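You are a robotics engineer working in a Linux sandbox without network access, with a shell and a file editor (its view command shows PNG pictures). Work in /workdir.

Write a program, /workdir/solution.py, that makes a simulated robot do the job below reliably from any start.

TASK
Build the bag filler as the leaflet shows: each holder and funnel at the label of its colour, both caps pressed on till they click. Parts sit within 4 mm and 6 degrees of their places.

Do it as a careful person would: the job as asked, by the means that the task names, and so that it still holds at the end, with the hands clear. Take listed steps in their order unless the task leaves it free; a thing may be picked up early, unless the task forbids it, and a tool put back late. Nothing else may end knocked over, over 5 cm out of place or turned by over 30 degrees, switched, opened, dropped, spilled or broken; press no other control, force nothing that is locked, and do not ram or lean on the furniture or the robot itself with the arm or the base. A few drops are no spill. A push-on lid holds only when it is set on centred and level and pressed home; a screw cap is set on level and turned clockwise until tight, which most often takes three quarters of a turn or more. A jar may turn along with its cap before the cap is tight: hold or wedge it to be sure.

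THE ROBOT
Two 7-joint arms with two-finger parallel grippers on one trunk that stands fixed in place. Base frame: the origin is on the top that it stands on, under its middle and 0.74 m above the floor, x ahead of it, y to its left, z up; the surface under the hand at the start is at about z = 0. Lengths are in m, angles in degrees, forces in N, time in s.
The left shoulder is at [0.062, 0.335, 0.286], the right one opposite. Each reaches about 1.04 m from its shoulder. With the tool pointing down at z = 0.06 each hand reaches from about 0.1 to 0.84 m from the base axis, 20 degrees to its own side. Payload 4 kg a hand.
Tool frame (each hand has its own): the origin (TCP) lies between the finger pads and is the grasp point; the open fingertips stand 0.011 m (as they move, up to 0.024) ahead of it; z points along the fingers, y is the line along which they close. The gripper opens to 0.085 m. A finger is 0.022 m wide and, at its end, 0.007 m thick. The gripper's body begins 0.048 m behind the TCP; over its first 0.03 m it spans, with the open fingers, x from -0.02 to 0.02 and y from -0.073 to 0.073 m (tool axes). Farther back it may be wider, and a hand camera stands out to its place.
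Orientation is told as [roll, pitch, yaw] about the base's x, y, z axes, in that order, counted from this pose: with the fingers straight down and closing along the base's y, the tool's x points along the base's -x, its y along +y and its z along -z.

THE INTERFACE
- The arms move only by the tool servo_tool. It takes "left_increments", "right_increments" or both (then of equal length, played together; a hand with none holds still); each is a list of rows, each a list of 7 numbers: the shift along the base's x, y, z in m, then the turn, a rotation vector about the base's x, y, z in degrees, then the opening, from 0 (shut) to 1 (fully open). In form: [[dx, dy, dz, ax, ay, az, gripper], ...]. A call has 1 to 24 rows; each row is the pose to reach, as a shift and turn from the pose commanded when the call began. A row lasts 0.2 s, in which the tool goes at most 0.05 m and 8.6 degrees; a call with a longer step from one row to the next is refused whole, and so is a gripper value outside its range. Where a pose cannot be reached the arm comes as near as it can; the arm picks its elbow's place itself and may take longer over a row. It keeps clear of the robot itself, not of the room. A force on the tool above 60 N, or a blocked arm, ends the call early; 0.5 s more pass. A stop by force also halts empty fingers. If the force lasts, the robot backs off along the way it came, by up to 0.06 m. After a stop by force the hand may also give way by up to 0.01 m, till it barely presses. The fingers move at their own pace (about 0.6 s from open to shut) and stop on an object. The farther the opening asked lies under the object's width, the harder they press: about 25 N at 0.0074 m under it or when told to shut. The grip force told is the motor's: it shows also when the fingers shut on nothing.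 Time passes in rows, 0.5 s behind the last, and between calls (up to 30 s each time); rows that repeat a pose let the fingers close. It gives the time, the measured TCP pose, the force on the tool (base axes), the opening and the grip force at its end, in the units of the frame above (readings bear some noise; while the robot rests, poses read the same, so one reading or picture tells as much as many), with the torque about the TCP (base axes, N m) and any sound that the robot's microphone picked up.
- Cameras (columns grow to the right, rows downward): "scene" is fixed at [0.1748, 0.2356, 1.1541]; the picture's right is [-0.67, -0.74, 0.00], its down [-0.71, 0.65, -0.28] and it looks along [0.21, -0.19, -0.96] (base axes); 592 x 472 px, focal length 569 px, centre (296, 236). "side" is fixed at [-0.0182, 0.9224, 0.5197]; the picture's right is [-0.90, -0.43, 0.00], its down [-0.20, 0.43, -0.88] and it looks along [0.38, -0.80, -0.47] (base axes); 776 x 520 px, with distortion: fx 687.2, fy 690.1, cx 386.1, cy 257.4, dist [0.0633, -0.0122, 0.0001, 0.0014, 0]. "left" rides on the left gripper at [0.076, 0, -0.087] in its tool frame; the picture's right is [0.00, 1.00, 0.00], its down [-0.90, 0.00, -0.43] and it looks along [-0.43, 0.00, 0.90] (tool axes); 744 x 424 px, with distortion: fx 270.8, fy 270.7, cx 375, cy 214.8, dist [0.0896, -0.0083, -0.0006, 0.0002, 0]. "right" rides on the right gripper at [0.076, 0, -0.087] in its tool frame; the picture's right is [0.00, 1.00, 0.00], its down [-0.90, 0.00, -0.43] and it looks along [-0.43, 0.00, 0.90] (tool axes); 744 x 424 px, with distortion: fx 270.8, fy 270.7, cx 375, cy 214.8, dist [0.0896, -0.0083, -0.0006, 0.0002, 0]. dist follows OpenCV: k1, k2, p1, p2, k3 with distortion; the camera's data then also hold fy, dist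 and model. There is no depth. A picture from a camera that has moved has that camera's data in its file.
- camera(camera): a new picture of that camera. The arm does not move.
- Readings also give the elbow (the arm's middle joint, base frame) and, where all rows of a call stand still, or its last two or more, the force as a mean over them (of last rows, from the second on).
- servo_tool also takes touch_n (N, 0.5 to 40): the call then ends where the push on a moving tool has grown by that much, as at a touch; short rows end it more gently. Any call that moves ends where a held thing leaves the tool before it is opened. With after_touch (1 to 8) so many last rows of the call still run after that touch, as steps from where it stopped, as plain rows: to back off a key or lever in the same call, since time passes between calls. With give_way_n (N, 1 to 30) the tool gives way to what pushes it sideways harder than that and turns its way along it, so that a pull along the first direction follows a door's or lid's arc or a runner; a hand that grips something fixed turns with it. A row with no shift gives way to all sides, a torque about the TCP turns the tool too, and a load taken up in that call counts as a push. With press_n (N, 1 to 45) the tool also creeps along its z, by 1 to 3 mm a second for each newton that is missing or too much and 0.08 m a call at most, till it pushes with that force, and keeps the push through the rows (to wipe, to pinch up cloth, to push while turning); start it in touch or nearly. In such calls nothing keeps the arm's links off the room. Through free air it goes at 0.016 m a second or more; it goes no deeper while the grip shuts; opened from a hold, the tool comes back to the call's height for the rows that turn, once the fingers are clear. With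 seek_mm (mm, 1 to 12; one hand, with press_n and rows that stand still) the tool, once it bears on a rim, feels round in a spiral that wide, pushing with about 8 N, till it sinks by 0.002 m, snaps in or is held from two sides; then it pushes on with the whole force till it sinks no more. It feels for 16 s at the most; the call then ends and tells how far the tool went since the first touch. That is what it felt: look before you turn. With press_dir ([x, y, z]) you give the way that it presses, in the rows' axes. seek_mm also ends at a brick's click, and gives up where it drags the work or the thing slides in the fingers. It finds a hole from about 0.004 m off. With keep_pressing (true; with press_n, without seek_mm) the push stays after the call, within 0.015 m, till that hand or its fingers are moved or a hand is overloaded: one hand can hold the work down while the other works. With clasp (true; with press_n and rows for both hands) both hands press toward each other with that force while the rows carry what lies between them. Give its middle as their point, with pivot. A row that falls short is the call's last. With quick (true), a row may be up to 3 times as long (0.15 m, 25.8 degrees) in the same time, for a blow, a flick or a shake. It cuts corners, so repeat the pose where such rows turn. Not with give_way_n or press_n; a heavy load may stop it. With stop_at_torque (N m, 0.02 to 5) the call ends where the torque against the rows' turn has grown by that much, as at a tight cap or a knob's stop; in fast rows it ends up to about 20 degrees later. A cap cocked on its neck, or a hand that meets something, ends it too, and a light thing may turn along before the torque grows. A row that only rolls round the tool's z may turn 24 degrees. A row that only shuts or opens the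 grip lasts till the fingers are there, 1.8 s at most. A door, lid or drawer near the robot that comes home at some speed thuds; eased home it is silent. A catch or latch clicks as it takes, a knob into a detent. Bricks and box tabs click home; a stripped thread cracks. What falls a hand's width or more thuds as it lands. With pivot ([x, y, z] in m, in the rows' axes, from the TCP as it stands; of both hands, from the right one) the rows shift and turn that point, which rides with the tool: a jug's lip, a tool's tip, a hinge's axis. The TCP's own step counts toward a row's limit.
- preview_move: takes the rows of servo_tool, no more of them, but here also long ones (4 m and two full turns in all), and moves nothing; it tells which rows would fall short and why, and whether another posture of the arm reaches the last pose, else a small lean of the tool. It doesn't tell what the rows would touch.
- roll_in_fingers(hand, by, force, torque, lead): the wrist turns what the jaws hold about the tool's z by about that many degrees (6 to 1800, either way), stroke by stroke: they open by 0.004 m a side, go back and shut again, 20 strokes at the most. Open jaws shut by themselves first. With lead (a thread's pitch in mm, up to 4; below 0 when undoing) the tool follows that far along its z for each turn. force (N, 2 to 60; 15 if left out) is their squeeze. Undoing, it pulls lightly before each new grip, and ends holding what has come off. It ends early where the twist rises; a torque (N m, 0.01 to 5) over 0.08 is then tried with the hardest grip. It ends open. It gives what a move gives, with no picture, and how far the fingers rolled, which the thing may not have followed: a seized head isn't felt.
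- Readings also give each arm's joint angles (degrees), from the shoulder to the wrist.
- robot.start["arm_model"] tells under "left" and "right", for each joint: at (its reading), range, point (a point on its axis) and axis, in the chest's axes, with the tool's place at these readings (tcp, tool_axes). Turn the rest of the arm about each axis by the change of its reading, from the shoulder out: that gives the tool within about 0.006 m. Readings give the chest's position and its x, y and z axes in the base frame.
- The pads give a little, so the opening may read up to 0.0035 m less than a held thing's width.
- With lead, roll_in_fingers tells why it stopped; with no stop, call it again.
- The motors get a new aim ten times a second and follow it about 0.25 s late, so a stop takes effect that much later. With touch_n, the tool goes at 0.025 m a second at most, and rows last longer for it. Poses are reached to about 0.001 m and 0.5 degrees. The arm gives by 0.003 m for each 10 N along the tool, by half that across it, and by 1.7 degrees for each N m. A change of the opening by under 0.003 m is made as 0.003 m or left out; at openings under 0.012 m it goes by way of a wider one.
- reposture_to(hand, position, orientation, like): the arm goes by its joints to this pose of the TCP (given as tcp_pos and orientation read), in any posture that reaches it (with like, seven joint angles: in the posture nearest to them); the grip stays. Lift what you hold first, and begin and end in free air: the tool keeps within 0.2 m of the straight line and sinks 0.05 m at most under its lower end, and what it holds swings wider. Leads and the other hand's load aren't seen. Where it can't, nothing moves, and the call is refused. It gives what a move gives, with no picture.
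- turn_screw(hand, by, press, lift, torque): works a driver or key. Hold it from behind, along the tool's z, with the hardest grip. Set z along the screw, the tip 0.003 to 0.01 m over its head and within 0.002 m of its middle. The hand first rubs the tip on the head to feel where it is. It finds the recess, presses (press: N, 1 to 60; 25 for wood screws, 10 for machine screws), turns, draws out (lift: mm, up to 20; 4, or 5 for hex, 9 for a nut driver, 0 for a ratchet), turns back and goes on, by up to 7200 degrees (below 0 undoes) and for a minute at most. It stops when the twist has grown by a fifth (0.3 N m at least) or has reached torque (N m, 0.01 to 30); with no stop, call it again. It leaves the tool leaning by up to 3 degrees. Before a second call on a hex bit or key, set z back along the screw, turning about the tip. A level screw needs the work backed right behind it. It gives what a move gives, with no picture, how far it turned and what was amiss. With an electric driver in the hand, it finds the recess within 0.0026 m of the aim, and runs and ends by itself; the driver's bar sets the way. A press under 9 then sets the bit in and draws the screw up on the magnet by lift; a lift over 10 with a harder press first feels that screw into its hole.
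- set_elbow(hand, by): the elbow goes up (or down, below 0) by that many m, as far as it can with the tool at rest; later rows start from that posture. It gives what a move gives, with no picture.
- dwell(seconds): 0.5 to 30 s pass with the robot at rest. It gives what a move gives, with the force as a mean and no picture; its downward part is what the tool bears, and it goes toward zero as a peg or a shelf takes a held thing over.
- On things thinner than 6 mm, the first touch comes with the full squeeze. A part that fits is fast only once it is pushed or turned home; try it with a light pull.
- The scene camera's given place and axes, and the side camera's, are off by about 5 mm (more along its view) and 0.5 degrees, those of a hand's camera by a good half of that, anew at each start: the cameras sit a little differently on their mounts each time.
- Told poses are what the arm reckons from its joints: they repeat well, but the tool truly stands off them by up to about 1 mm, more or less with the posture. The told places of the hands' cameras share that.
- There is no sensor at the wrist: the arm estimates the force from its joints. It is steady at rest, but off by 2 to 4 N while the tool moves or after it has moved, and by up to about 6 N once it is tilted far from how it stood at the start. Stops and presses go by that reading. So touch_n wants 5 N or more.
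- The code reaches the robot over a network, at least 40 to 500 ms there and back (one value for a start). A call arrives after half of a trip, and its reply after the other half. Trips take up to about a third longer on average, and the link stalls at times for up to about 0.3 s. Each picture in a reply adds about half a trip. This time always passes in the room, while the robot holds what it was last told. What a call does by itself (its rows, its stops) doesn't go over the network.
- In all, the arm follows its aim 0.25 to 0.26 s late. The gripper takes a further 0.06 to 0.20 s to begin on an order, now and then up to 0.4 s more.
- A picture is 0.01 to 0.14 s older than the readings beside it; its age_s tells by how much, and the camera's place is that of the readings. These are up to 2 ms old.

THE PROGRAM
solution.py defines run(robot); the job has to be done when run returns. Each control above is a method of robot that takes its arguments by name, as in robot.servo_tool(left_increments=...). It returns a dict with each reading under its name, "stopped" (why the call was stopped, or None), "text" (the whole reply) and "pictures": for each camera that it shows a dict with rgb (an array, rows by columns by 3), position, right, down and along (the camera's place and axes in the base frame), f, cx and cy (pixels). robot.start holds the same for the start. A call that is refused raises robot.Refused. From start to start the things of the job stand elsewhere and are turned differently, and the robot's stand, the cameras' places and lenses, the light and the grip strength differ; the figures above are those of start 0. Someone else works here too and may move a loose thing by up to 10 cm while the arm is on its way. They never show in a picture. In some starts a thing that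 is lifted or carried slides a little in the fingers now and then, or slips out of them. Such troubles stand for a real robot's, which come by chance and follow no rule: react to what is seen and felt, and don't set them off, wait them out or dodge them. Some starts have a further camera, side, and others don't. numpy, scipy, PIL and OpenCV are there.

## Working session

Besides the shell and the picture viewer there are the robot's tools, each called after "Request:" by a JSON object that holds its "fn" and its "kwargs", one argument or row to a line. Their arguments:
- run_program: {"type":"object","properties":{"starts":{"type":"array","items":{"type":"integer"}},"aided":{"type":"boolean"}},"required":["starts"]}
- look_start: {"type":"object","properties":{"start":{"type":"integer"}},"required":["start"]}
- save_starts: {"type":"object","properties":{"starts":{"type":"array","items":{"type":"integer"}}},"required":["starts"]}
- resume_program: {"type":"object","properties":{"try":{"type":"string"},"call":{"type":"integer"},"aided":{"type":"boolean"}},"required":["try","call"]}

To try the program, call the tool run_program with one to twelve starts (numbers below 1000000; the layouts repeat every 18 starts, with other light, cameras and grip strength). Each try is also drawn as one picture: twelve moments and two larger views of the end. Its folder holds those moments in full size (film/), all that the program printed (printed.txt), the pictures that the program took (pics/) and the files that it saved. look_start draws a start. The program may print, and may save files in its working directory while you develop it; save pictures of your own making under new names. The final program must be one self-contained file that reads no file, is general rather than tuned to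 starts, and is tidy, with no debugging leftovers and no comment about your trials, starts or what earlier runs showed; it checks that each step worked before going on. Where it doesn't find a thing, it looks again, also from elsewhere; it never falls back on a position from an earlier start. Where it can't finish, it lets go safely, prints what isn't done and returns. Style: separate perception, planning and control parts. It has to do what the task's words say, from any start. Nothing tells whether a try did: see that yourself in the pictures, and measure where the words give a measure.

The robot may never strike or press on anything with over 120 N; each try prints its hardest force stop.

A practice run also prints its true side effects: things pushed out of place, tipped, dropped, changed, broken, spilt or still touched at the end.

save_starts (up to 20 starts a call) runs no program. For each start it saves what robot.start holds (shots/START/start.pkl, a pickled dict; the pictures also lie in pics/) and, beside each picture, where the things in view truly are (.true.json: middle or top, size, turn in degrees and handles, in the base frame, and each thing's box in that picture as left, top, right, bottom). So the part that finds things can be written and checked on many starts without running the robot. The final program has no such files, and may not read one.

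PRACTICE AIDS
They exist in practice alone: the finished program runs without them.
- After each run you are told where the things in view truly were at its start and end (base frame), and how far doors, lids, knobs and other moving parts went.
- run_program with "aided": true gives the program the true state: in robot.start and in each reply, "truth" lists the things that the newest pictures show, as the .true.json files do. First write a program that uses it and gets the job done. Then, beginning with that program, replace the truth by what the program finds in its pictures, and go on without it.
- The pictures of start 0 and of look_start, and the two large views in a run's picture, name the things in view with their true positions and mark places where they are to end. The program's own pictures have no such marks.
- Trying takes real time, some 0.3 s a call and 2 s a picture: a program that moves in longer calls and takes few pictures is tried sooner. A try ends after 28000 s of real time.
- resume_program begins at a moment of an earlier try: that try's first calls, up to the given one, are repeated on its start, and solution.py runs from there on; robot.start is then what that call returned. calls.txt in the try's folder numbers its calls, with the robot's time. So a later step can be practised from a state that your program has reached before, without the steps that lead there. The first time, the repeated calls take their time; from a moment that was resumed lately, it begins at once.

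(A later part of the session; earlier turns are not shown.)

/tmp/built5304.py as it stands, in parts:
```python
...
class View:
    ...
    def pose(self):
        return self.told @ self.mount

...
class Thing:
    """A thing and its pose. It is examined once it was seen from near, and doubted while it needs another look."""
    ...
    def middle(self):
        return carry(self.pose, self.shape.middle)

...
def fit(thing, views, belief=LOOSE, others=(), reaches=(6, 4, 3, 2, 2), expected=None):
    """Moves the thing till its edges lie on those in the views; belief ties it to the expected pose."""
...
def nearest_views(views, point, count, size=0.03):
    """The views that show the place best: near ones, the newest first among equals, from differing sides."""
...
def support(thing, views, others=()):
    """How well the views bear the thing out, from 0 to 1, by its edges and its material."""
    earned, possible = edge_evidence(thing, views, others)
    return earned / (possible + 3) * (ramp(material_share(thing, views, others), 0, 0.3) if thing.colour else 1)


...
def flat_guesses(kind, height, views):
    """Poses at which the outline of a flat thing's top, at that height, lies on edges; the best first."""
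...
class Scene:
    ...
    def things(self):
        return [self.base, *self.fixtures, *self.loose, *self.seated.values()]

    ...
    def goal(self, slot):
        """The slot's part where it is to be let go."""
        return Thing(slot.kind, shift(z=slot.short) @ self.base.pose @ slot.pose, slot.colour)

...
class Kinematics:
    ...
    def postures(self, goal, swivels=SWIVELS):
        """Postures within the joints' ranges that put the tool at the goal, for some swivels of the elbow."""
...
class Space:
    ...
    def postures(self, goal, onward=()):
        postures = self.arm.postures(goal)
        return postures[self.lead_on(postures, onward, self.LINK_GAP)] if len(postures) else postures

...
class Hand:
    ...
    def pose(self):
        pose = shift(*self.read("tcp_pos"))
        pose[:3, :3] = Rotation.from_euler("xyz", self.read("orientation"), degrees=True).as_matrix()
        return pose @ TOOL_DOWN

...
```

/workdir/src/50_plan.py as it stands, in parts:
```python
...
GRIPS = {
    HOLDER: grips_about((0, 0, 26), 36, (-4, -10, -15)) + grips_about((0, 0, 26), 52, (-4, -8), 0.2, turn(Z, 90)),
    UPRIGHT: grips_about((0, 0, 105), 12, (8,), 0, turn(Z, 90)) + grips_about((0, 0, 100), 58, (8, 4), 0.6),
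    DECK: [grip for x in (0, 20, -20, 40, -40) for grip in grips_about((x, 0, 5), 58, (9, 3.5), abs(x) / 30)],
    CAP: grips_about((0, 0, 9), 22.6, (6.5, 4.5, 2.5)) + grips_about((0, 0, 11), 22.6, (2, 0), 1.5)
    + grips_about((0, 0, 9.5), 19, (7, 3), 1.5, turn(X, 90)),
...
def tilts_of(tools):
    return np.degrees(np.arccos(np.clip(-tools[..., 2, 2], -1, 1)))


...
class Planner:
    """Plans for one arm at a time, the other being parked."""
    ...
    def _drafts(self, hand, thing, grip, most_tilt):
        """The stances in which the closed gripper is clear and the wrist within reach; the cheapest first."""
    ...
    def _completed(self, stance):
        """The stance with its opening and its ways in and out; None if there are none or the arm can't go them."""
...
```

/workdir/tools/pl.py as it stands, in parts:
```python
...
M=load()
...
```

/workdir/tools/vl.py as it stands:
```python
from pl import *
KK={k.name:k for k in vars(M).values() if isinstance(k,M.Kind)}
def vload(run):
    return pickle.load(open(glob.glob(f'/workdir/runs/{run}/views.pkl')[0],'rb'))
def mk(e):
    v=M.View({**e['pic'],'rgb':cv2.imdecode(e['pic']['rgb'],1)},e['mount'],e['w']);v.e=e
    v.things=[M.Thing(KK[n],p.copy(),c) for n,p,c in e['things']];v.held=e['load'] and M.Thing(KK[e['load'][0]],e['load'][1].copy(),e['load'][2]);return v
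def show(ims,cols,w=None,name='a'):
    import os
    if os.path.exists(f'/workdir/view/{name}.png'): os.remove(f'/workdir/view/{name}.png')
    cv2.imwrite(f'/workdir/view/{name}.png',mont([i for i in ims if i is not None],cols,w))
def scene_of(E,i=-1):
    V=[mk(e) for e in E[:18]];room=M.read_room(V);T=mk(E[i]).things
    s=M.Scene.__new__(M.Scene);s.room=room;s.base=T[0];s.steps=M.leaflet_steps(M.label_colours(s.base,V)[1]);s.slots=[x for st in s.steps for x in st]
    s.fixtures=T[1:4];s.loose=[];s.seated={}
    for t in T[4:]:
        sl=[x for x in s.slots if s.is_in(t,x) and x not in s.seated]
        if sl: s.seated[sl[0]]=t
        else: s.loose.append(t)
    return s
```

Request:
{"fn": "run_program", "kwargs": {
  "starts": [0,1,2,5,7,14],
  "aided": true
}}

```text
start 0: the program ran to its end; ended at 1348 s after 572 calls; force stops 0; side effects: none; picture: runs/016_start0/film.png
truly, at the start (base frame, m): filler base middle [0.311, 0.022, 0.013], turned -154.0 degrees; upright middle [0.429, 0.523, 0.078], turned -87.0 degrees; upright middle [0.433, 0.448, 0.078], turned -87.0 degrees; funnel deck middle [0.369, 0.339, 0.021], turned 3.0 degrees; red bag holder middle [0.178, -0.361, 0.032], turned 162.0 degrees; red funnel middle [0.445, -0.28, 0.05], turned -90.0 degrees; stopper middle [0.371, -0.22, 0.047], turned 149.0 degrees; yellow bag holder middle [0.268, -0.153, 0.034], turned 94.0 degrees; yellow funnel middle [0.474, -0.411, 0.05], turned -32.0 degrees; stopper middle [0.377, -0.401, 0.047], turned 105.0 degrees; green bag holder middle [0.177, -0.281, 0.032], turned -143.0 degrees; green funnel middle [0.46, -0.147, 0.05], turned -177.0 degrees; stopper middle [0.292, -0.382, 0.047], turned 25.0 degrees; locking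 cap middle [0.181, 0.417, 0.01], turned -152.0 degrees; locking cap middle [0.325, 0.446, 0.018], turned 8.0 degrees; filler leaflet middle [0.62, 0.05, 0.133], turned -90.0 degrees
truly, at the end (base frame, m): filler base middle [0.285, 0.107, 0.013], turned -143.0 degrees; upright middle [0.175, 0.023, 0.076], turned -142.0 degrees; upright middle [0.394, 0.191, 0.076], turned -143.0 degrees; funnel deck middle [0.285, 0.107, 0.129], turned 38.0 degrees; red bag holder middle [0.348, 0.155, 0.044], turned 37.0 degrees; red funnel middle [0.348, 0.156, 0.132], turned -37.0 degrees; stopper middle [0.222, 0.058, 0.16], turned -158.0 degrees; yellow bag holder middle [0.285, 0.107, 0.044], turned 37.0 degrees; yellow funnel middle [0.285, 0.107, 0.132], turned 50.0 degrees; stopper middle [0.348, 0.155, 0.16], turned -157.0 degrees; green bag holder middle [0.221, 0.059, 0.044], turned 37.0 degrees; green funnel middle [0.221, 0.058, 0.132], turned -139.0 degrees; stopper middle [0.285, 0.107, 0.16], turned 108.0 degrees; locking cap middle [0.175, 0.023, 0.144], turned 141.0 degrees; locking cap middle [0.394, 0.191, 0.144], turned -45.0 degrees; funnel board middle [0.35, -0.28, 0.012], turned -90.0 degrees
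Setback: the place for the yellow holder is not where it was.
Setback: something near the holder seems to have been moved.
Setback: the holder doesn't sit right in its place.
The bag filler is built.
calls 572 views 129 cpu 230 real 941

start 1: the program ran to its end; ended at 1265 s after 609 calls; force stops 0; side effects: none; picture: runs/016_start1/film.png
truly, at the start (base frame, m): filler base middle [0.284, 0.156, 0.013], turned 34.0 degrees; upright middle [0.385, 0.581, 0.078], turned -83.0 degrees; upright middle [0.393, 0.506, 0.078], turned -83.0 degrees; funnel deck middle [0.336, 0.394, 0.021], turned 7.0 degrees; red bag holder middle [0.193, -0.261, 0.034], turned -113.0 degrees; red funnel middle [0.432, -0.172, 0.05], turned -90.0 degrees; stopper middle [0.415, -0.237, 0.047], turned -36.0 degrees; yellow bag holder middle [0.264, -0.046, 0.034], turned 25.0 degrees; yellow funnel middle [0.321, -0.305, 0.05], turned 42.0 degrees; stopper middle [0.491, -0.322, 0.039], turned -127.0 degrees; green bag holder middle [0.218, -0.157, 0.034], turned -47.0 degrees; green funnel middle [0.439, -0.044, 0.05], turned 126.0 degrees; stopper middle [0.497, -0.122, 0.047], turned -148.0 degrees; locking cap middle [0.224, 0.598, 0.018], turned -47.0 degrees; locking cap middle [0.191, 0.516, 0.018], turned 112.0 degrees; filler leaflet middle [0.621, 0.153, 0.133], turned -91.0 degrees
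truly, at the end (base frame, m): filler base middle [0.284, 0.156, 0.013], turned 34.0 degrees; upright middle [0.17, 0.079, 0.076], turned -146.0 degrees; upright middle [0.399, 0.234, 0.076], turned -146.0 degrees; funnel deck middle [0.284, 0.156, 0.129], turned 34.0 degrees; red bag holder middle [0.218, 0.11, 0.044], turned 34.0 degrees; red funnel middle [0.219, 0.111, 0.132], turned -86.0 degrees; stopper middle [0.219, 0.111, 0.16], turned 13.0 degrees; yellow bag holder middle [0.285, 0.155, 0.044], turned 34.0 degrees; yellow funnel middle [0.285, 0.157, 0.132], turned 107.0 degrees; stopper middle [0.284, 0.157, 0.16], turned -33.0 degrees; green bag holder middle [0.35, 0.201, 0.044], turned 34.0 degrees; green funnel middle [0.351, 0.199, 0.132], turned 36.0 degrees; stopper middle [0.351, 0.199, 0.16], turned -77.0 degrees; locking cap middle [0.17, 0.079, 0.144], turned -178.0 degrees; locking cap middle [0.399, 0.234, 0.144], turned 36.0 degrees; filler frame board middle [0.326, 0.479, 0.011], turned -83.0 degrees
Setback: the deck has slipped out of the left hand.
Setback: the funnel has slipped out of the left hand.
Setback: the left arm found no way.
Setback: the left arm found no way.
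Setback: the left arm found no way.
Setback: the stopper has slipped out of the left hand.
The bag filler is built.
calls 609 views 156 cpu 290 real 1007

start 2: the program ran to its end; ended at 1603 s after 671 calls; force stops 0; side effects: none; picture: runs/016_start2/film.png
truly, at the start (base frame, m): filler base middle [0.309, 0.108, 0.013], turned -95.0 degrees; upright middle [0.37, 0.525, 0.078], turned -90.0 degrees; upright middle [0.37, 0.45, 0.078], turned -90.0 degrees; funnel deck middle [0.3, 0.345, 0.021], turned 0.0 degrees; red bag holder middle [0.227, -0.323, 0.034], turned 171.0 degrees; red funnel middle [0.395, -0.23, 0.05], turned -90.0 degrees; stopper middle [0.231, -0.108, 0.047], turned -157.0 degrees; yellow bag holder middle [0.153, -0.125, 0.034], turned -45.0 degrees; yellow funnel middle [0.42, -0.347, 0.05], turned 96.0 degrees; stopper middle [0.529, -0.209, 0.013], turned 126.0 degrees; green bag holder middle [0.172, -0.247, 0.034], turned -161.0 degrees; green funnel middle [0.395, -0.142, 0.05], turned -90.0 degrees; stopper middle [0.308, -0.305, 0.047], turned 157.0 degrees; locking cap middle [0.189, 0.576, 0.013], turned 84.0 degrees; locking cap middle [0.32, 0.491, 0.018], turned 97.0 degrees; filler leaflet middle [0.57, 0.1, 0.133], turned -90.0 degrees
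truly, at the end (base frame, m): filler base middle [0.309, 0.108, 0.013], turned -95.0 degrees; upright middle [0.297, -0.03, 0.076], turned -95.0 degrees; upright middle [0.321, 0.246, 0.076], turned -95.0 degrees; funnel deck middle [0.309, 0.108, 0.129], turned -95.0 degrees; red bag holder middle [0.316, 0.187, 0.044], turned -95.0 degrees; red funnel middle [0.316, 0.186, 0.132], turned -35.0 degrees; stopper middle [0.302, 0.028, 0.16], turned -132.0 degrees; yellow bag holder middle [0.309, 0.107, 0.044], turned -95.0 degrees; yellow funnel middle [0.31, 0.108, 0.132], turned 166.0 degrees; stopper middle [0.316, 0.185, 0.16], turned -62.0 degrees; green bag holder middle [0.302, 0.027, 0.044], turned 85.0 degrees; green funnel middle [0.303, 0.028, 0.132], turned -65.0 degrees; stopper middle [0.31, 0.109, 0.16], turned -147.0 degrees; locking cap middle [0.297, -0.03, 0.144], turned -57.0 degrees; locking cap middle [0.321, 0.246, 0.144], turned 47.0 degrees; filler frame board middle [0.3, 0.43, 0.011], turned -90.0 degrees
Setback: something near the funnel seems to have been moved.
Setback: something near the funnel seems to have been moved.
Setback: something near the funnel seems to have been moved.
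Setback: something near the funnel seems to have been moved.
Setback: the stopper isn't between the fingers.
Setback: the stopper isn't between the fingers.
Setback: the stopper isn't between the fingers.
The bag filler is built.
calls 671 views 148 cpu 299 real 1100

start 5: the program ran to its end; ended at 1164 s after 556 calls; force stops 0; side effects: none; picture: runs/016_start5/film.png
truly, at the start (base frame, m): filler base middle [0.351, 0.056, 0.013], turned -90.0 degrees; upright middle [0.446, 0.523, 0.078], turned -88.0 degrees; upright middle [0.448, 0.448, 0.078], turned -88.0 degrees; funnel deck middle [0.381, 0.341, 0.021], turned 2.0 degrees; red bag holder middle [0.295, -0.458, 0.018], turned 178.0 degrees; red funnel middle [0.445, -0.28, 0.05], turned -90.0 degrees; stopper middle [0.365, -0.275, 0.047], turned -74.0 degrees; yellow bag holder middle [0.306, -0.16, 0.034], turned -40.0 degrees; yellow funnel middle [0.454, -0.455, 0.023], turned 13.0 degrees; stopper middle [0.31, -0.26, 0.047], turned 2.0 degrees; green bag holder middle [0.226, -0.286, 0.034], turned -135.0 degrees; green funnel middle [0.47, -0.17, 0.05], turned 162.0 degrees; stopper middle [0.299, -0.362, 0.047], turned 149.0 degrees; locking cap middle [0.374, 0.472, 0.018], turned 98.0 degrees; locking cap middle [0.33, 0.44, 0.018], turned -88.0 degrees; filler leaflet middle [0.62, 0.05, 0.133], turned -90.0 degrees
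truly, at the end (base frame, m): filler base middle [0.351, 0.056, 0.013], turned -90.0 degrees; upright middle [0.353, -0.082, 0.076], turned -90.0 degrees; upright middle [0.351, 0.195, 0.076], turned -90.0 degrees; funnel deck middle [0.352, 0.057, 0.129], turned -90.0 degrees; red bag holder middle [0.351, 0.136, 0.044], turned -90.0 degrees; red funnel middle [0.352, 0.136, 0.132], turned -30.0 degrees; stopper middle [0.353, 0.058, 0.16], turned -58.0 degrees; yellow bag holder middle [0.351, 0.057, 0.044], turned -90.0 degrees; yellow funnel middle [0.352, 0.057, 0.132], turned 120.0 degrees; stopper middle [0.352, -0.023, 0.16], turned 35.0 degrees; green bag holder middle [0.352, -0.023, 0.044], turned -90.0 degrees; green funnel middle [0.352, -0.023, 0.132], turned -167.0 degrees; stopper middle [0.352, 0.137, 0.16], turned -105.0 degrees; locking cap middle [0.352, -0.082, 0.145], turned 13.0 degrees; locking cap middle [0.351, 0.195, 0.144], turned -133.0 degrees; funnel board middle [0.35, -0.28, 0.012], turned -90.0 degrees
The bag filler is built.
calls 556 views 123 cpu 214 real 880

start 7: the program ran to its end; ended at 438 s after 192 calls; force stops 0; side effects: none; picture: runs/016_start7/film.png
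truly, at the start (base frame, m): filler base middle [0.27, 0.104, 0.013], turned -93.0 degrees; upright middle [0.365, 0.52, 0.078], turned -91.0 degrees; upright middle [0.364, 0.445, 0.078], turned -91.0 degrees; funnel deck middle [0.292, 0.341, 0.021], turned -1.0 degrees; red bag holder middle [0.223, -0.351, 0.034], turned 137.0 degrees; red funnel middle [0.446, -0.178, 0.05], turned 75.0 degrees; stopper middle [0.326, -0.215, 0.047], turned 12.0 degrees; yellow bag holder middle [0.198, -0.126, 0.034], turned -23.0 degrees; yellow funnel middle [0.381, -0.407, 0.023], turned -130.0 degrees; stopper middle [0.285, -0.098, 0.047], turned 0.0 degrees; green bag holder middle [0.212, -0.234, 0.034], turned -63.0 degrees; green funnel middle [0.415, -0.097, 0.05], turned 3.0 degrees; stopper middle [0.123, -0.195, 0.039], turned 167.0 degrees; locking cap middle [0.262, 0.576, 0.011], turned -175.0 degrees; locking cap middle [0.136, 0.503, 0.018], turned -36.0 degrees; funnel board middle [0.3, -0.23, 0.012], turned -90.0 degrees
truly, at the end (base frame, m): filler base middle [0.27, 0.104, 0.013], turned -93.0 degrees; upright middle [0.262, -0.034, 0.076], turned -93.0 degrees; upright middle [0.278, 0.242, 0.076], turned -93.0 degrees; funnel deck middle [0.292, 0.341, 0.021], turned -1.0 degrees; red bag holder middle [0.275, 0.184, 0.044], turned -93.0 degrees; red funnel middle [0.446, -0.178, 0.05], turned 75.0 degrees; stopper middle [0.326, -0.215, 0.047], turned 12.0 degrees; yellow bag holder middle [0.27, 0.105, 0.044], turned -93.0 degrees; yellow funnel middle [0.381, -0.407, 0.023], turned -130.0 degrees; stopper middle [0.285, -0.098, 0.047], turned 0.0 degrees; green bag holder middle [0.266, 0.025, 0.044], turned 87.0 degrees; green funnel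 middle [0.415, -0.097, 0.05], turned 3.0 degrees; stopper middle [0.123, -0.195, 0.039], turned 167.0 degrees; locking cap middle [0.262, 0.576, 0.011], turned -175.0 degrees; locking cap middle [0.136, 0.503, 0.018], turned -36.0 degrees; filler frame board middle [0.294, 0.426, 0.011], turned -91.0 degrees
Setback: no way was found to bring the deck to its place.
Setback: no way was found to bring the deck to its place.
Setback: no way was found to bring the deck to its place.
Setback: no way was found to bring the deck to its place.
Setback: no way was found to bring the deck to its place.
Setback: no way was found to bring the deck to its place.
Setback: no way was found to bring the deck to its place.
Setback: no way was found to bring the deck to its place.
Setback: no way was found to bring the deck to its place.
Setback: no way was found to bring the deck to its place.
Setback: no way was found to bring the deck to its place.
Setback: no way was found to bring the deck to its place.
Giving up: there have been too many setbacks in a row.
Not in place: deck, first cap, second cap, red funnel, yellow funnel, green funnel, stopper of the red funnel, stopper of the yellow funnel, stopper of the green funnel.
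calls 192 views 48 cpu 125 real 448

start 14: the program ran to its end; ended at 1126 s after 496 calls; force stops 0; side effects: none; picture: runs/016_start14/film.png
truly, at the start (base frame, m): filler base middle [0.324, 0.136, 0.013], turned 14.0 degrees; upright middle [0.39, 0.581, 0.078], turned -84.0 degrees; upright middle [0.397, 0.506, 0.078], turned -84.0 degrees; funnel deck middle [0.338, 0.395, 0.021], turned 6.0 degrees; red bag holder middle [0.197, -0.319, 0.034], turned 130.0 degrees; red funnel middle [0.445, -0.21, 0.05], turned -90.0 degrees; stopper middle [0.265, -0.308, 0.047], turned -113.0 degrees; yellow bag holder middle [0.229, -0.085, 0.034], turned 38.0 degrees; yellow funnel middle [0.383, -0.287, 0.05], turned 171.0 degrees; stopper middle [0.589, -0.189, 0.013], turned -54.0 degrees; green bag holder middle [0.221, -0.228, 0.034], turned -123.0 degrees; green funnel middle [0.445, -0.122, 0.05], turned -90.0 degrees; stopper middle [0.296, -0.186, 0.047], turned -42.0 degrees; locking cap middle [0.202, 0.579, 0.018], turned 109.0 degrees; locking cap middle [0.328, 0.526, 0.018], turned 158.0 degrees; filler leaflet middle [0.623, 0.172, 0.133], turned -89.0 degrees
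truly, at the end (base frame, m): filler base middle [0.324, 0.136, 0.013], turned 14.0 degrees; upright middle [0.19, 0.101, 0.076], turned -165.0 degrees; upright middle [0.457, 0.17, 0.076], turned -166.0 degrees; funnel deck middle [0.324, 0.136, 0.129], turned 14.0 degrees; red bag holder middle [0.246, 0.116, 0.044], turned -165.0 degrees; red funnel middle [0.246, 0.116, 0.132], turned -31.0 degrees; stopper middle [0.05, -0.496, 0.013], turned 118.0 degrees; yellow bag holder middle [0.324, 0.136, 0.044], turned 14.0 degrees; yellow funnel middle [0.323, 0.136, 0.132], turned -129.0 degrees; stopper middle [0.323, 0.136, 0.16], turned -82.0 degrees; green bag holder middle [0.402, 0.156, 0.044], turned -165.0 degrees; green funnel middle [0.402, 0.157, 0.132], turned -55.0 degrees; stopper middle [0.247, 0.116, 0.16], turned -27.0 degrees; locking cap middle [0.19, 0.102, 0.145], turned -18.0 degrees; locking cap middle [0.458, 0.171, 0.145], turned 101.0 degrees; filler frame board middle [0.329, 0.479, 0.011], turned -84.0 degrees
Setback: the stopper has slipped out of the right hand.
Setback: no way was found to bring the stopper of the green funnel to its place.
Setback: no way was found to bring the stopper of the green funnel to its place.
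Setback: no way was found to bring the stopper of the green funnel to its place.
Setback: no way was found to bring the stopper of the green funnel to its place.
Setback: no way was found to bring the stopper of the green funnel to its place.
Setback: no way was found to bring the stopper of the green funnel to its place.
Setback: no way was found to bring the stopper of the green funnel to its place.
Setback: no way was found to bring the stopper of the green funnel to its place.
Setback: no way was found to bring the stopper of the green funnel to its place.
Setback: no way was found to bring the stopper of the green funnel to its place.
Setback: no way was found to bring the stopper of the green funnel to its place.
Setback: no way was found to bring the stopper of the green funnel to its place.
Giving up: there have been too many setbacks in a row.
Not in place: stopper of the green funnel.
calls 496 views 111 cpu 240 real 885
```

```bash
cd /workdir; for r in 0 1 2 5 14; do echo start $r; grep -B1 -A1 "press_n': [24]" runs/016_start$r/log.txt | cut -c1-200; done; grep -h "heard" runs/016_start*/log.txt | grep -v "press_n" | cut -c1-200
```

```text
start 0
   379 servo l 9 {'touch_n': 6.0} t916 [395.5, 190.9, 178.5] F [-1.1, 2.7, 1.7] w 0.0 TOUCH 
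   380 servo l 10 {'press_n': 24, 'press_dir': [0, 0, -1]} t919 [396.4, 191.3, 177.0] F [-3.6, 3.3, 25.7] w 0.0  {'heard': 'snap'}
   381 servo l 4  t921 [394.8, 191.3, 177.6] F [-1.4, 1.8, 5.7] w 0.0  
--
   409 servo l 9 {'touch_n': 6.0} t979 [177.1, 21.3, 178.5] F [0.1, 1.2, 2.2] w 0.0 TOUCH 
   410 servo l 10 {'press_n': 24, 'press_dir': [0, 0, -1]} t982 [176.5, 19.8, 177.3] F [-2.0, 5.5, 25.6] w 0.0  {'heard': 'snap'}
   411 servo l 4  t983 [176.0, 21.2, 177.5] F [1.1, 1.2, 3.3] w 0.0  
start 1
   246 servo l 9 {'touch_n': 6.0} t480 [401.4, 233.7, 178.4] F [0.2, 0.1, 2.4] w 0.0 TOUCH 
   247 servo l 10 {'press_n': 24, 'press_dir': [0, 0, -1]} t483 [402.2, 233.2, 177.3] F [-1.7, 2.4, 23.6] w 0.0  {'heard': 'snap'}
   248 servo l 4  t484 [401.7, 233.7, 177.4] F [0.0, 0.0, 8.3] w 0.0  
--
   276 servo l 9 {'touch_n': 6.0} t533 [172.7, 76.9, 178.4] F [0.5, 0.6, 1.5] w 0.0 TOUCH 
   277 servo l 10 {'press_n': 24, 'press_dir': [0, 0, -1]} t535 [172.1, 75.9, 177.0] F [-0.2, 2.7, 24.4] w 0.0  {'heard': 'snap'}
   278 servo l 4  t537 [172.8, 76.6, 177.3] F [0.6, 0.2, 4.0] w 0.0  
start 2
   298 servo l 9 {'touch_n': 6.0} t648 [322.2, 245.3, 178.5] F [-1.0, 1.1, 2.3] w 0.0 TOUCH 
   299 servo l 10 {'press_n': 24, 'press_dir': [0, 0, -1]} t651 [322.7, 243.7, 177.0] F [-3.0, 1.8, 24.0] w 0.0  {'heard': 'snap'}
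   300 servo l 4  t653 [322.0, 244.7, 177.3] F [0.3, 0.6, 5.9] w 0.0  
--
   332 servo l 9 {'touch_n': 6.0} t732 [298.2, -31.6, 178.7] F [0.1, 0.1, 1.0] w 0.0 TOUCH 
   333 servo l 10 {'press_n': 24, 'press_dir': [0, 0, -1]} t735 [298.0, -34.1, 176.9] F [1.0, 1.5, 24.4] w 0.0  {'heard': 'snap'}
   334 servo l 4  t736 [298.5, -32.4, 177.2] F [-0.5, -0.7, 8.9] w 0.0  
start 5
   317 servo l 9 {'touch_n': 6.0} t655 [351.8, 193.1, 178.7] F [0.2, -0.7, 1.7] w 0.0 TOUCH 
   318 servo l 10 {'press_n': 24, 'press_dir': [0, 0, -1]} t658 [352.4, 192.4, 177.2] F [-3.2, 0.5, 23.9] w 0.0  {'heard': 'snap'}
   319 servo l 4  t659 [351.6, 193.5, 177.3] F [0.8, 0.2, 10.0] w 0.0  
start 14
   279 servo l 9 {'touch_n': 6.0} t638 [459.5, 170.1, 178.8] F [1.2, -0.3, 2.6] w 0.0 TOUCH {'heard': 'snap'}
   310 servo l 10 {'touch_n': 6.0} t695 [191.1, 100.2, 178.5] F [0.3, 1.3, 1.6] w 0.0 TOUCH {'heard': 'snap'}
   353 servo l 9 {'touch_n': 6.0} t718 [353.0, -85.3, 178.8] F [1.2, -1.3, 1.4] w 0.0 TOUCH {'heard': 'snap'}
```

```bash
cd /workdir; n=$(grep -n "slipped" runs/016_start14/log.txt | head -1 | cut -d: -f1); sed -n "$((n-8)),$((n+1))p" runs/016_start14/log.txt | cut -c1-230; grep "PLAN\|SETBACK\|IDENT\|REVISE\|NOTICE" runs/016_start14/log.txt | tail -22 | head -12 | cut -c1-220; cd tools;  cat > t_b.py <<'E'
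from vl import *
E=vload('016_start7');s=scene_of(E);print(s.room)
t=[t for t in s.loose if t.kind is M.DECK][0];print(t.pose.round(3))
for x in s.things: print(x.kind.name,x.middle.round(3))
P=M.Planner(s,[t]);goal=s.goal(s.steps[2][0])
for nm,th in(('take',t),('set',goal)):
 for h in M.HANDS:
  for gi,g in enumerate(M.GRIPS[t.kind]):
    for d in P._drafts(h,th,g,36):
      if gi<48:
        c=P._completed(d);print(nm,h,gi,gi//24,round(float(M.tilts_of(d.tool))),round(d.cost,1),c and (c.back,c.rise))
E
OMP_NUM_THREADS=1 python3 t_b.py
```

```text
   120 servo r 16 {'touch_n': 6.0} t305 [269.6, -309.0, 92.4] F [2.5, -1.3, 1.8] w 37.6  
   121 LOOK r view 35 _grasp
      followed stopper 0.79 moved [-0.1, 0.0, 0.0] 0.0 err[0.5, -0.7, 0.0] tilt 0.1/0
   122 servo r 2  t307 [269.7, -309.2, 91.3] F [1.3, -1.9, 1.4] w 18.1  
   123 servo r 4 {'touch_n': 12.0} t309 [270.1, -308.6, 103.5] F [-0.2, -1.4, 0.0] w 18.1  
   124 servo r 3  t310 [270.2, -308.2, 131.9] F [1.1, -2.4, -1.0] w 18.1  
      lowered mean z 148 -> 131 41 50
   125 servo r 7  t313 [299.1, -370.0, 126.7] F [0.2, -1.2, -0.7] w 9.7 the held thing left the tool 
SETBACK the stopper has slipped out of the right hand
   126 servo r 13  t316 [301.0, -387.7, 153.3] F [0.3, -1.3, -0.3] w 9.7  
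PLAN call 250 black cap [0.327 0.526 0.018] -> second cap left grip 0 tilts 0/0 cpu 0 real 537
PLAN call 280 black cap [0.202 0.579 0.018] -> first cap left grip 0 tilts 0/0 cpu 0 real 568
PLAN call 311 green funnel [ 0.445 -0.122  0.05 ] -> green funnel right grip 0 tilts 0/0 cpu 0 real 598
PLAN call 345 red funnel [ 0.446 -0.21   0.05 ] -> red funnel right grip 0 tilts 0/0 cpu 0 real 637
PLAN call 366 yellow funnel [ 0.383 -0.288  0.05 ] -> yellow funnel right grip 0 tilts 0/0 cpu 1 real 673
IDENT stopper True 4 views [ 0.59  -0.189  0.013] sup 0.72 err[0.8, -0.2, 0.0] tilt 96.4/97 cpu 2
PLAN call 398 white stopper [ 0.297 -0.186  0.047] -> stopper of the red funnel left grip 0 tilts 0/0 cpu 0 real 718
PLAN call 424 white stopper [ 0.59  -0.189  0.013] -> [ 0.436 -0.416  0.013] right grip 1 tilts 9/9 cpu 12 real 761
IDENT stopper True 4 views [ 0.436 -0.416  0.013] sup 0.73 err[0.9, 0.1, 0.1] tilt 96.4/97 cpu 2
PLAN call 469 white stopper [ 0.436 -0.416  0.013] -> stopper of the yellow funnel right grip 3 tilts 36/60 cpu 1 real 802
SETBACK no way was found to bring the stopper of the green funnel to its place
SETBACK no way was found to bring the stopper of the green funnel to its place
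Room(back=np.float64(0.6695000000000001), side=np.float64(-0.6435000000000001))
[[-0.001 -1.    -0.     0.51 ]
 [ 1.    -0.001 -0.     0.057]
 [ 0.    -0.     1.     0.008]
 [ 0.     0.     0.     1.   ]]
base [0.27  0.105 0.014]
funnel board [ 0.3   -0.231  0.012]
frame board [0.296 0.427 0.011]
leaflet [0.571 0.099 0.134]
deck [0.51  0.057 0.013]
funnel [ 0.446 -0.179  0.05 ]
funnel [ 0.381 -0.407  0.023]
funnel [ 0.415 -0.098  0.05 ]
cap [0.136 0.504 0.018]
cap [0.262 0.576 0.011]
stopper [ 0.326 -0.215  0.047]
stopper [ 0.285 -0.098  0.047]
stopper [ 0.123 -0.195  0.039]
upright [ 0.263 -0.033  0.076]
holder [0.27  0.105 0.044]
holder [0.266 0.025 0.044]
holder [0.275 0.185 0.044]
upright [0.278 0.243 0.076]
set left 9 0 30 2.2 (array([-0.00183152, -0.03492096,  0.06063969]), np.float64(0.05))
set left 9 0 30 2.7 (array([0.00207031, 0.0349702 , 0.06060362]), np.float64(0.05))
set left 10 0 15 1.4 (array([-0.0008767 , -0.0180617 ,  0.06762401]), np.float64(0.05))
set left 10 0 15 1.8 (array([0.00114304, 0.01811662, 0.06760534]), np.float64(0.05))
set left 11 0 0 0.7 (array([1.37864069e-04, 2.84275865e-05, 6.99998585e-02]), np.float64(0.05))
set left 11 0 0 1.1 (array([1.37864069e-04, 2.84275865e-05, 6.99998585e-02]), np.float64(0.05))
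set left 12 0 15 1.5 (array([0.00114304, 0.01811662, 0.06760534]), np.float64(0.05))
set left 12 0 15 1.9 (array([-0.0008767 , -0.0180617 ,  0.06762401]), np.float64(0.05))
set left 13 0 30 2.6 (array([0.00207031, 0.0349702 , 0.06060362]), np.float64(0.05))
set left 13 0 30 2.6 (array([-0.00183152, -0.03492096,  0.06063969]), np.float64(0.05))
set left 33 1 30 2.2 (array([-0.00183152, -0.03492096,  0.06063969]), np.float64(0.05))
set left 33 1 30 2.7 (array([0.00207031, 0.0349702 , 0.06060362]), np.float64(0.05))
set left 34 1 15 1.4 (array([-0.0008767 , -0.0180617 ,  0.06762401]), np.float64(0.05))
set left 34 1 15 1.8 (array([0.00114304, 0.01811662, 0.06760534]), np.float64(0.05))
set left 35 1 0 0.7 (array([1.37864069e-04, 2.84275865e-05, 6.99998585e-02]), np.float64(0.05))
set left 35 1 0 1.1 (array([1.37864069e-04, 2.84275865e-05, 6.99998585e-02]), np.float64(0.05))
set left 36 1 15 1.5 (array([0.00114304, 0.01811662, 0.06760534]), np.float64(0.05))
set left 36 1 15 1.9 (array([-0.0008767 , -0.0180617 ,  0.06762401]), np.float64(0.05))
set left 37 1 30 2.6 (array([0.00207031, 0.0349702 , 0.06060362]), np.float64(0.05))
set left 37 1 30 2.6 (array([-0.00183152, -0.03492096,  0.06063969]), np.float64(0.05))
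set right 9 0 30 2.2 None
set right 9 0 30 2.6 (array([-0.00183152, -0.03492096,  0.06063969]), np.float64(0.05))
set right 10 0 15 1.4 (array([0.00114304, 0.01811662, 0.06760534]), np.float64(0.05))
set right 10 0 15 1.9 (array([-0.0008767 , -0.0180617 ,  0.06762401]), np.float64(0.05))
set right 11 0 0 0.6 (array([1.37864069e-04, 2.84275865e-05, 6.99998585e-02]), np.float64(0.05))
set right 11 0 0 1.2 (array([1.37864069e-04, 2.84275865e-05, 6.99998585e-02]), np.float64(0.05))
set right 12 0 15 1.4 (array([-0.0008767 , -0.0180617 ,  0.06762401]), np.float64(0.05))
set right 12 0 15 1.9 (array([0.00114304, 0.01811662, 0.06760534]), np.float64(0.05))
set right 13 0 30 2.2 (array([-0.00183152, -0.03492096,  0.06063969]), np.float64(0.05))
set right 13 0 30 2.6 None
set right 33 1 30 2.2 None
set right 33 1 30 2.6 (array([-0.00183152, -0.03492096,  0.06063969]), np.float64(0.05))
set right 34 1 15 1.4 (array([0.00114304, 0.01811662, 0.06760534]), np.float64(0.05))
set right 34 1 15 1.9 (array([-0.0008767 , -0.0180617 ,  0.06762401]), np.float64(0.05))
set right 35 1 0 0.6 (array([1.37864069e-04, 2.84275865e-05, 6.99998585e-02]), np.float64(0.05))
set right 35 1 0 1.2 (array([1.37864069e-04, 2.84275865e-05, 6.99998585e-02]), np.float64(0.05))
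set right 36 1 15 1.4 (array([-0.0008767 , -0.0180617 ,  0.06762401]), np.float64(0.05))
set right 36 1 15 1.9 (array([0.00114304, 0.01811662, 0.06760534]), np.float64(0.05))
set right 37 1 30 2.2 (array([-0.00183152, -0.03492096,  0.06063969]), np.float64(0.05))
set right 37 1 30 2.6 None
```

```bash
cd /workdir; grep "PLAN\|SETBACK\|IDENT\|REVISE\|NOTICE" runs/016_start14/log.txt | head -12 | cut -c1-220; grep "PLAN\|SETBACK\|IDENT\|REVISE\|NOTICE" runs/016_start7/log.txt | head -3 | cut -c1-320; cd tools;  cat > t_b.py <<'E'
from vl import *
E=vload('016_start14');s=scene_of(E);print(s.room)
t=s.loose[0];print(t.pose.round(3),len(s.loose))
P=M.Planner(s,[t])
for h in M.HANDS:
  for gi,g in enumerate(M.GRIPS[t.kind]):
    for d in P._drafts(h,t,g,68):
      if gi<72:
        c=P._completed(d);print(h,gi,gi//24,round(float(M.tilts_of(d.tool))),round(d.cost,1),c and (c.back.round(2),c.rise),len(P.arms[h].postures(d.tool)))
E=vload('016_start7');V=[mk(e) for e in E[:18]];s=scene_of(E,18);known=s.things[:4]
for height in (0.026,0.018):
  for pose in M.flat_guesses(M.DECK,height,V):
    d=M.fit(M.Thing(M.DECK,pose),V,others=known,reaches=M.WIDE);print(height,pose[:3,3],d.middle.round(3),M.support(d,M.nearest_views(V,d.middle,6,0.1),known))
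E
OMP_NUM_THREADS=1 python3 t_b.py
```

```text
REVISE 18 views cpu 52 gone [] new [] missing []
PLAN call 65 yellow holder [ 0.23  -0.085  0.034] -> yellow holder right grip 0 tilts 0/0 cpu 0 real 276
PLAN call 84 green holder [ 0.221 -0.228  0.034] -> green holder left grip 0 tilts 0/0 cpu 0 real 302
PLAN call 110 white stopper [ 0.266 -0.309  0.047] -> [ 0.42  -0.448  0.039] right grip 0 tilts 15/15 cpu 10 real 358
SETBACK the stopper has slipped out of the right hand
REVISE 3 views cpu 11 gone [] new [('stopper', [0.054, -0.498, 0.014], 0.0, 'err[4.1, -2.2, 1.1] tilt 98.0/97', np.True_)] missing []
IDENT stopper True 4 views [ 0.05  -0.496  0.013] sup 0.79 err[-0.3, 0.2, 0.2] tilt 96.6/97 cpu 8
PLAN call 155 red holder [ 0.198 -0.319  0.034] -> red holder right grip 0 tilts 30/30 cpu 2 real 426
PLAN call 179 brown upright [0.397 0.507 0.078] -> second upright left grip 0 tilts 0/0 cpu 0 real 453
PLAN call 205 brown upright [0.39  0.581 0.078] -> first upright left grip 0 tilts 0/0 cpu 0 real 480
PLAN call 227  deck [0.337 0.395 0.021] -> deck left grip 0 tilts 0/0 cpu 0 real 504
PLAN call 250 black cap [0.327 0.526 0.018] -> second cap left grip 0 tilts 0/0 cpu 0 real 537
REVISE 17 views cpu 52 gone [] new [] missing []
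PLAN call 69 yellow holder [ 0.198 -0.127  0.034] -> yellow holder left grip 0 tilts 0/0 cpu 0 real 289
PLAN call 92 green holder [ 0.212 -0.234  0.034] -> green holder left grip 3 tilts 0/0 cpu 1 real 318
Room(back=np.float64(0.7175000000000001), side=np.float64(-0.5985000000000001))
[[ 0.003 -0.77   0.638  0.025]
 [-0.152  0.63   0.762 -0.526]
 [-0.988 -0.099 -0.115  0.018]
 [ 0.     0.     0.     1.   ]] 1
0.026 [0.292 0.34  0.016] [0.292 0.341 0.022] 0.5551334135682957
0.026 [0.212 0.344 0.016] [0.212 0.343 0.022] 0.3932516184659312
0.026 [0.372 0.34  0.016] [0.372 0.34  0.022] 0.3757393131041885
0.018 [0.288 0.34  0.008] [0.288 0.34  0.014] 0.23884244445349137
0.018 [0.396 0.868 0.008] [0.395 0.869 0.013] 0.20475973505744222
0.018 [0.332 0.868 0.008] [0.331 0.869 0.013] 0.20297142389732806
```

```bash
cd /workdir; for r in 0 1 2; do echo == $r; grep -v "^   [0-9]" runs/016_start$r/log.txt | grep -B2 -A3 "SETBACK" | cut -c1-200; done
```

```text
== 0
      inhand holder 0.73 moved [0.0, -0.3, 0.1] 0.0 err[0.2, 0.6, -0.4] tilt 0.3/1 dyaw -0.3
      followed base 0.1 moved [2.1, -5.9, 0.0] 0.0 err[28.3, -90.9, 1.0] tilt 0.1/0 dyaw -11.3
SETBACK the place for the yellow holder is not where it was
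      lowered mean z 121 -> 107 23 39
      inhand holder 0.56 moved [0.2, 0.2, -0.1] 0.1 err[-0.5, 1.0, 0.2] tilt 0.0/0 dyaw -0.5
      followed holder 0.84 moved [0.8, -0.3, -0.0] 0.2 err[0.6, 0.7, -0.0] tilt 0.1/0 dyaw -0.5
--
      followed stopper 0.34 moved [-0.3, -0.7, -0.0] 0.2 err[0.1, -0.7, -0.0] tilt 0.2/0
NOTICE [('stopper', [0.292, -0.382, 0.047], 'err[0.4, -0.0, 0.0] tilt 0.0/0')]
SETBACK something near the holder seems to have been moved
IDENT stopper True 4 views [ 0.292 -0.382  0.047] sup 0.72 err[0.2, 0.2, 0.0] tilt 0.0/0 cpu 1
PLAN call 217 red holder [ 0.178 -0.361  0.031] -> red holder right grip 2 tilts 18/30 cpu 0 real 460
      followed holder 0.8 moved [0.0, -0.0, 0.0] 0.1 err[0.5, -0.2, -0.7] tilt 12.8/13 dyaw 0.1
--
      followed base 0.89 moved [0.0, -0.0, -0.1] 0.0 err[-0.4, 0.9, 0.7] tilt 0.1/0 dyaw 0.3
      followed holder 0.53 moved [1.8, 2.0, 1.6] 0.3 err[3.1, 3.5, -2.7] tilt 0.3/9 dyaw 0.4
SETBACK the holder doesn't sit right in its place
IDENT holder True 4 views [0.347 0.155 0.047] sup 0.73 err[-0.2, 0.2, -0.5] tilt 9.1/9 dyaw 0.0 cpu 33
PLAN call 258 red holder [0.347 0.155 0.047] -> red holder right grip 0 tilts 9/0 cpu 0 real 548
      followed holder 0.81 moved [0.2, -0.6, 0.0] 0.1 err[-0.0, -0.4, -0.5] tilt 9.1/9 dyaw -0.1
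== 1
      followed deck 0.7 moved [-0.2, -0.4, -0.0] 0.0 err[0.2, 0.6, 0.4] tilt 0.0/0 dyaw -0.5
      followed deck 0.8 moved [0.2, -0.5, -0.0] 0.0 err[0.5, 0.2, 0.4] tilt 0.1/0 dyaw -0.5
SETBACK the deck has slipped out of the left hand
REVISE 3 views cpu 1 gone [] new [('deck', [0.338, 0.394, 0.021], 0.72, 'err[0.5, -0.1, 0.4] tilt 0.0/0 dyaw -0.2', False)] missing []
PLAN call 199  deck [0.338 0.394 0.021] -> deck left grip 0 tilts 0/0 cpu 0 real 419
      followed deck 0.72 moved [-0.1, 0.1, -0.1] 0.1 err[0.4, -0.1, 0.4] tilt 0.1/0 dyaw -0.2
--
      followed funnel 0.75 moved [-0.0, 0.1, -0.1] 0.1 err[0.1, 0.5, -0.2] tilt 0.1/0
      lowered mean z 215 -> 183 13 21
SETBACK the funnel has slipped out of the left hand
REVISE 3 views cpu 3 gone [] new [('funnel', [0.387, 0.008, 0.023], 0.74, 'err[1.1, 0.8, 0.2] tilt 77.8/78', False)] missing []
IDENT funnel True 4 views [0.387 0.008 0.023] sup 0.68 err[0.8, 0.8, 0.2] tilt 77.8/78 cpu 3
PLAN call 314 red funnel [ 0.433 -0.171  0.05 ] -> red funnel left grip 0 tilts 0/0 cpu 0 real 554
--
      followed funnel 0.76 moved [0.5, -0.3, -0.3] 0.7 err[-1.6, 0.9, -0.3] tilt 0.7/0
PLAN call 395 white stopper [ 0.497 -0.121  0.047] -> stopper of the yellow funnel left grip 0 tilts 0/0 cpu 0 real 649
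SETBACK the left arm found no way
PLAN call 395 white stopper [ 0.497 -0.121  0.047] -> stopper of the yellow funnel left grip 0 tilts 0/0 cpu 0 real 666
SETBACK the left arm found no way
PLAN call 395 white stopper [ 0.497 -0.121  0.047] -> stopper of the yellow funnel left grip 0 tilts 0/0 cpu 0 real 677
SETBACK the left arm found no way
PLAN call 395 white stopper [ 0.491 -0.321  0.039] -> stopper of the yellow funnel right grip 0 tilts 0/0 cpu 0 real 692
      followed stopper 0.8 moved [1.1, -0.8, -0.0] 0.0 err[1.5, 0.2, -0.0] tilt 0.0/0
      followed stopper 0.81 moved [-0.1, -0.1, -0.1] 0.1 err[1.5, 0.1, -0.1] tilt 0.1/0
--
      followed stopper 0.86 moved [-0.2, -0.0, -0.0] 0.1 err[0.3, 0.4, -0.0] tilt 0.2/0
      lowered mean z 260 -> 165 19 37
SETBACK the stopper has slipped out of the left hand
REVISE 3 views cpu 3 gone [] new [('stopper', [0.58, -0.134, 0.013], 0.62, 'err[0.7, 0.5, 0.2] tilt 96.6/97', False)] missing []
IDENT stopper True 4 views [ 0.58  -0.133  0.013] sup 0.53 err[0.8, 1.0, 0.3] tilt 96.8/97 cpu 12
PLAN call 467 white stopper [ 0.416 -0.236  0.047] -> stopper of the red funnel right grip 0 tilts 0/0 cpu 1 real 796
== 2
      followed stopper 0.13 moved [-0.2, 0.7, 0.0] 0.1 err[0.2, 1.3, 0.3] tilt 96.8/97
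NOTICE [('stopper', [0.529, -0.208, 0.013], 'err[0.4, 0.6, 0.3] tilt 96.7/97')]
SETBACK something near the funnel seems to have been moved
IDENT stopper True 4 views [ 0.529 -0.208  0.014] sup 0.52 err[0.3, 0.8, 0.6] tilt 97.2/97 cpu 11
PLAN call 370 green funnel [ 0.395 -0.141  0.05 ] -> green funnel right grip 0 tilts 0/0 cpu 0 real 621
      followed funnel 0.69 moved [0.1, -0.3, -0.1] 0.1 err[0.5, 0.5, -0.1] tilt 0.1/0
      followed stopper 0.14 moved [-0.1, 0.2, -0.0] 0.2 err[0.2, 1.0, 0.6] tilt 97.2/97
NOTICE [('stopper', [0.529, -0.208, 0.014], 'err[0.3, 0.8, 0.6] tilt 97.2/97')]
SETBACK something near the funnel seems to have been moved
IDENT stopper True 4 views [ 0.53  -0.208  0.013] sup 0.51 err[0.5, 1.1, 0.4] tilt 97.0/97 cpu 10
PLAN call 385 green funnel [ 0.396 -0.142  0.05 ] -> green funnel right grip 0 tilts 0/0 cpu 0 real 655
      followed funnel 0.66 moved [-0.0, 0.3, -0.1] 0.0 err[0.5, 0.7, -0.2] tilt 0.1/0
      followed stopper 0.13 moved [-0.4, 0.3, -0.0] 0.1 err[0.2, 1.3, 0.4] tilt 97.0/97
NOTICE [('stopper', [0.53, -0.208, 0.013], 'err[0.5, 1.1, 0.4] tilt 97.0/97')]
SETBACK something near the funnel seems to have been moved
IDENT stopper True 4 views [ 0.529 -0.208  0.014] sup 0.52 err[0.3, 1.2, 0.6] tilt 97.2/97 cpu 11
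PLAN call 397 yellow funnel [ 0.42  -0.347  0.05 ] -> yellow funnel right grip 0 tilts 0/0 cpu 0 real 685
      followed funnel 0.6 moved [-0.1, -0.1, -0.0] 0.0 err[0.0, 0.3, -0.0] tilt 0.0/0
--
      followed stopper 0.25 moved [-0.2, -0.0, -0.0] 0.3 err[0.1, 1.2, 0.6] tilt 97.2/97
NOTICE [('stopper', [0.529, -0.208, 0.014], 'err[0.3, 1.2, 0.6] tilt 97.2/97')]
SETBACK something near the funnel seems to have been moved
IDENT stopper True 4 views [ 0.529 -0.208  0.013] sup 0.63 err[0.3, 1.1, 0.3] tilt 96.7/97 cpu 2
PLAN call 435 green funnel [ 0.395 -0.141  0.05 ] -> green funnel right grip 0 tilts 0/0 cpu 0 real 750
      followed funnel 0.65 moved [-0.2, 0.2, -0.1] 0.1 err[0.3, 0.7, -0.3] tilt 0.2/0
--
      followed stopper 0.6 moved [-0.7, 0.3, -0.0] 0.4 err[-0.4, 1.4, 0.2] tilt 96.8/97
      followed stopper 0.4 moved [0.2, -0.1, -0.0] 0.0 err[-0.2, 1.4, 0.2] tilt 96.7/97
SETBACK the stopper isn't between the fingers
IDENT stopper True 4 views [ 0.529 -0.208  0.013] sup 0.67 err[0.1, 1.0, 0.5] tilt 97.1/97 cpu 2
PLAN call 549 white stopper [ 0.529 -0.208  0.013] -> [ 0.42  -0.448  0.013] right grip 1 tilts 8/9 cpu 9 real 937
      followed stopper 0.64 moved [-0.5, 0.3, -0.0] 0.2 err[-0.4, 1.2, 0.5] tilt 97.1/97
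      followed stopper 0.41 moved [-0.0, 0.1, -0.0] 0.2 err[-0.4, 1.3, 0.4] tilt 97.0/97
SETBACK the stopper isn't between the fingers
IDENT stopper True 4 views [ 0.529 -0.208  0.013] sup 0.66 err[0.1, 1.0, 0.4] tilt 97.0/97 cpu 2
PLAN call 568 white stopper [ 0.529 -0.208  0.013] -> [ 0.42  -0.448  0.013] right grip 1 tilts 8/9 cpu 8 real 969
      followed stopper 0.62 moved [-0.5, 0.3, -0.0] 0.2 err[-0.4, 1.3, 0.4] tilt 97.0/97
      followed stopper 0.36 moved [0.1, 0.0, -0.0] 0.1 err[-0.3, 1.4, 0.4] tilt 97.0/97
SETBACK the stopper isn't between the fingers
IDENT stopper True 4 views [ 0.529 -0.208  0.013] sup 0.67 err[0.1, 1.1, 0.3] tilt 96.8/97 cpu 2
PLAN call 587 white stopper [ 0.529 -0.208  0.013] -> [ 0.42  -0.448  0.013] right grip 3 tilts 8/9 cpu 10 real 1001
      followed stopper 0.61 moved [-0.7, 0.5, -0.0] 0.2 err[-0.5, 1.6, 0.3] tilt 96.8/97
```

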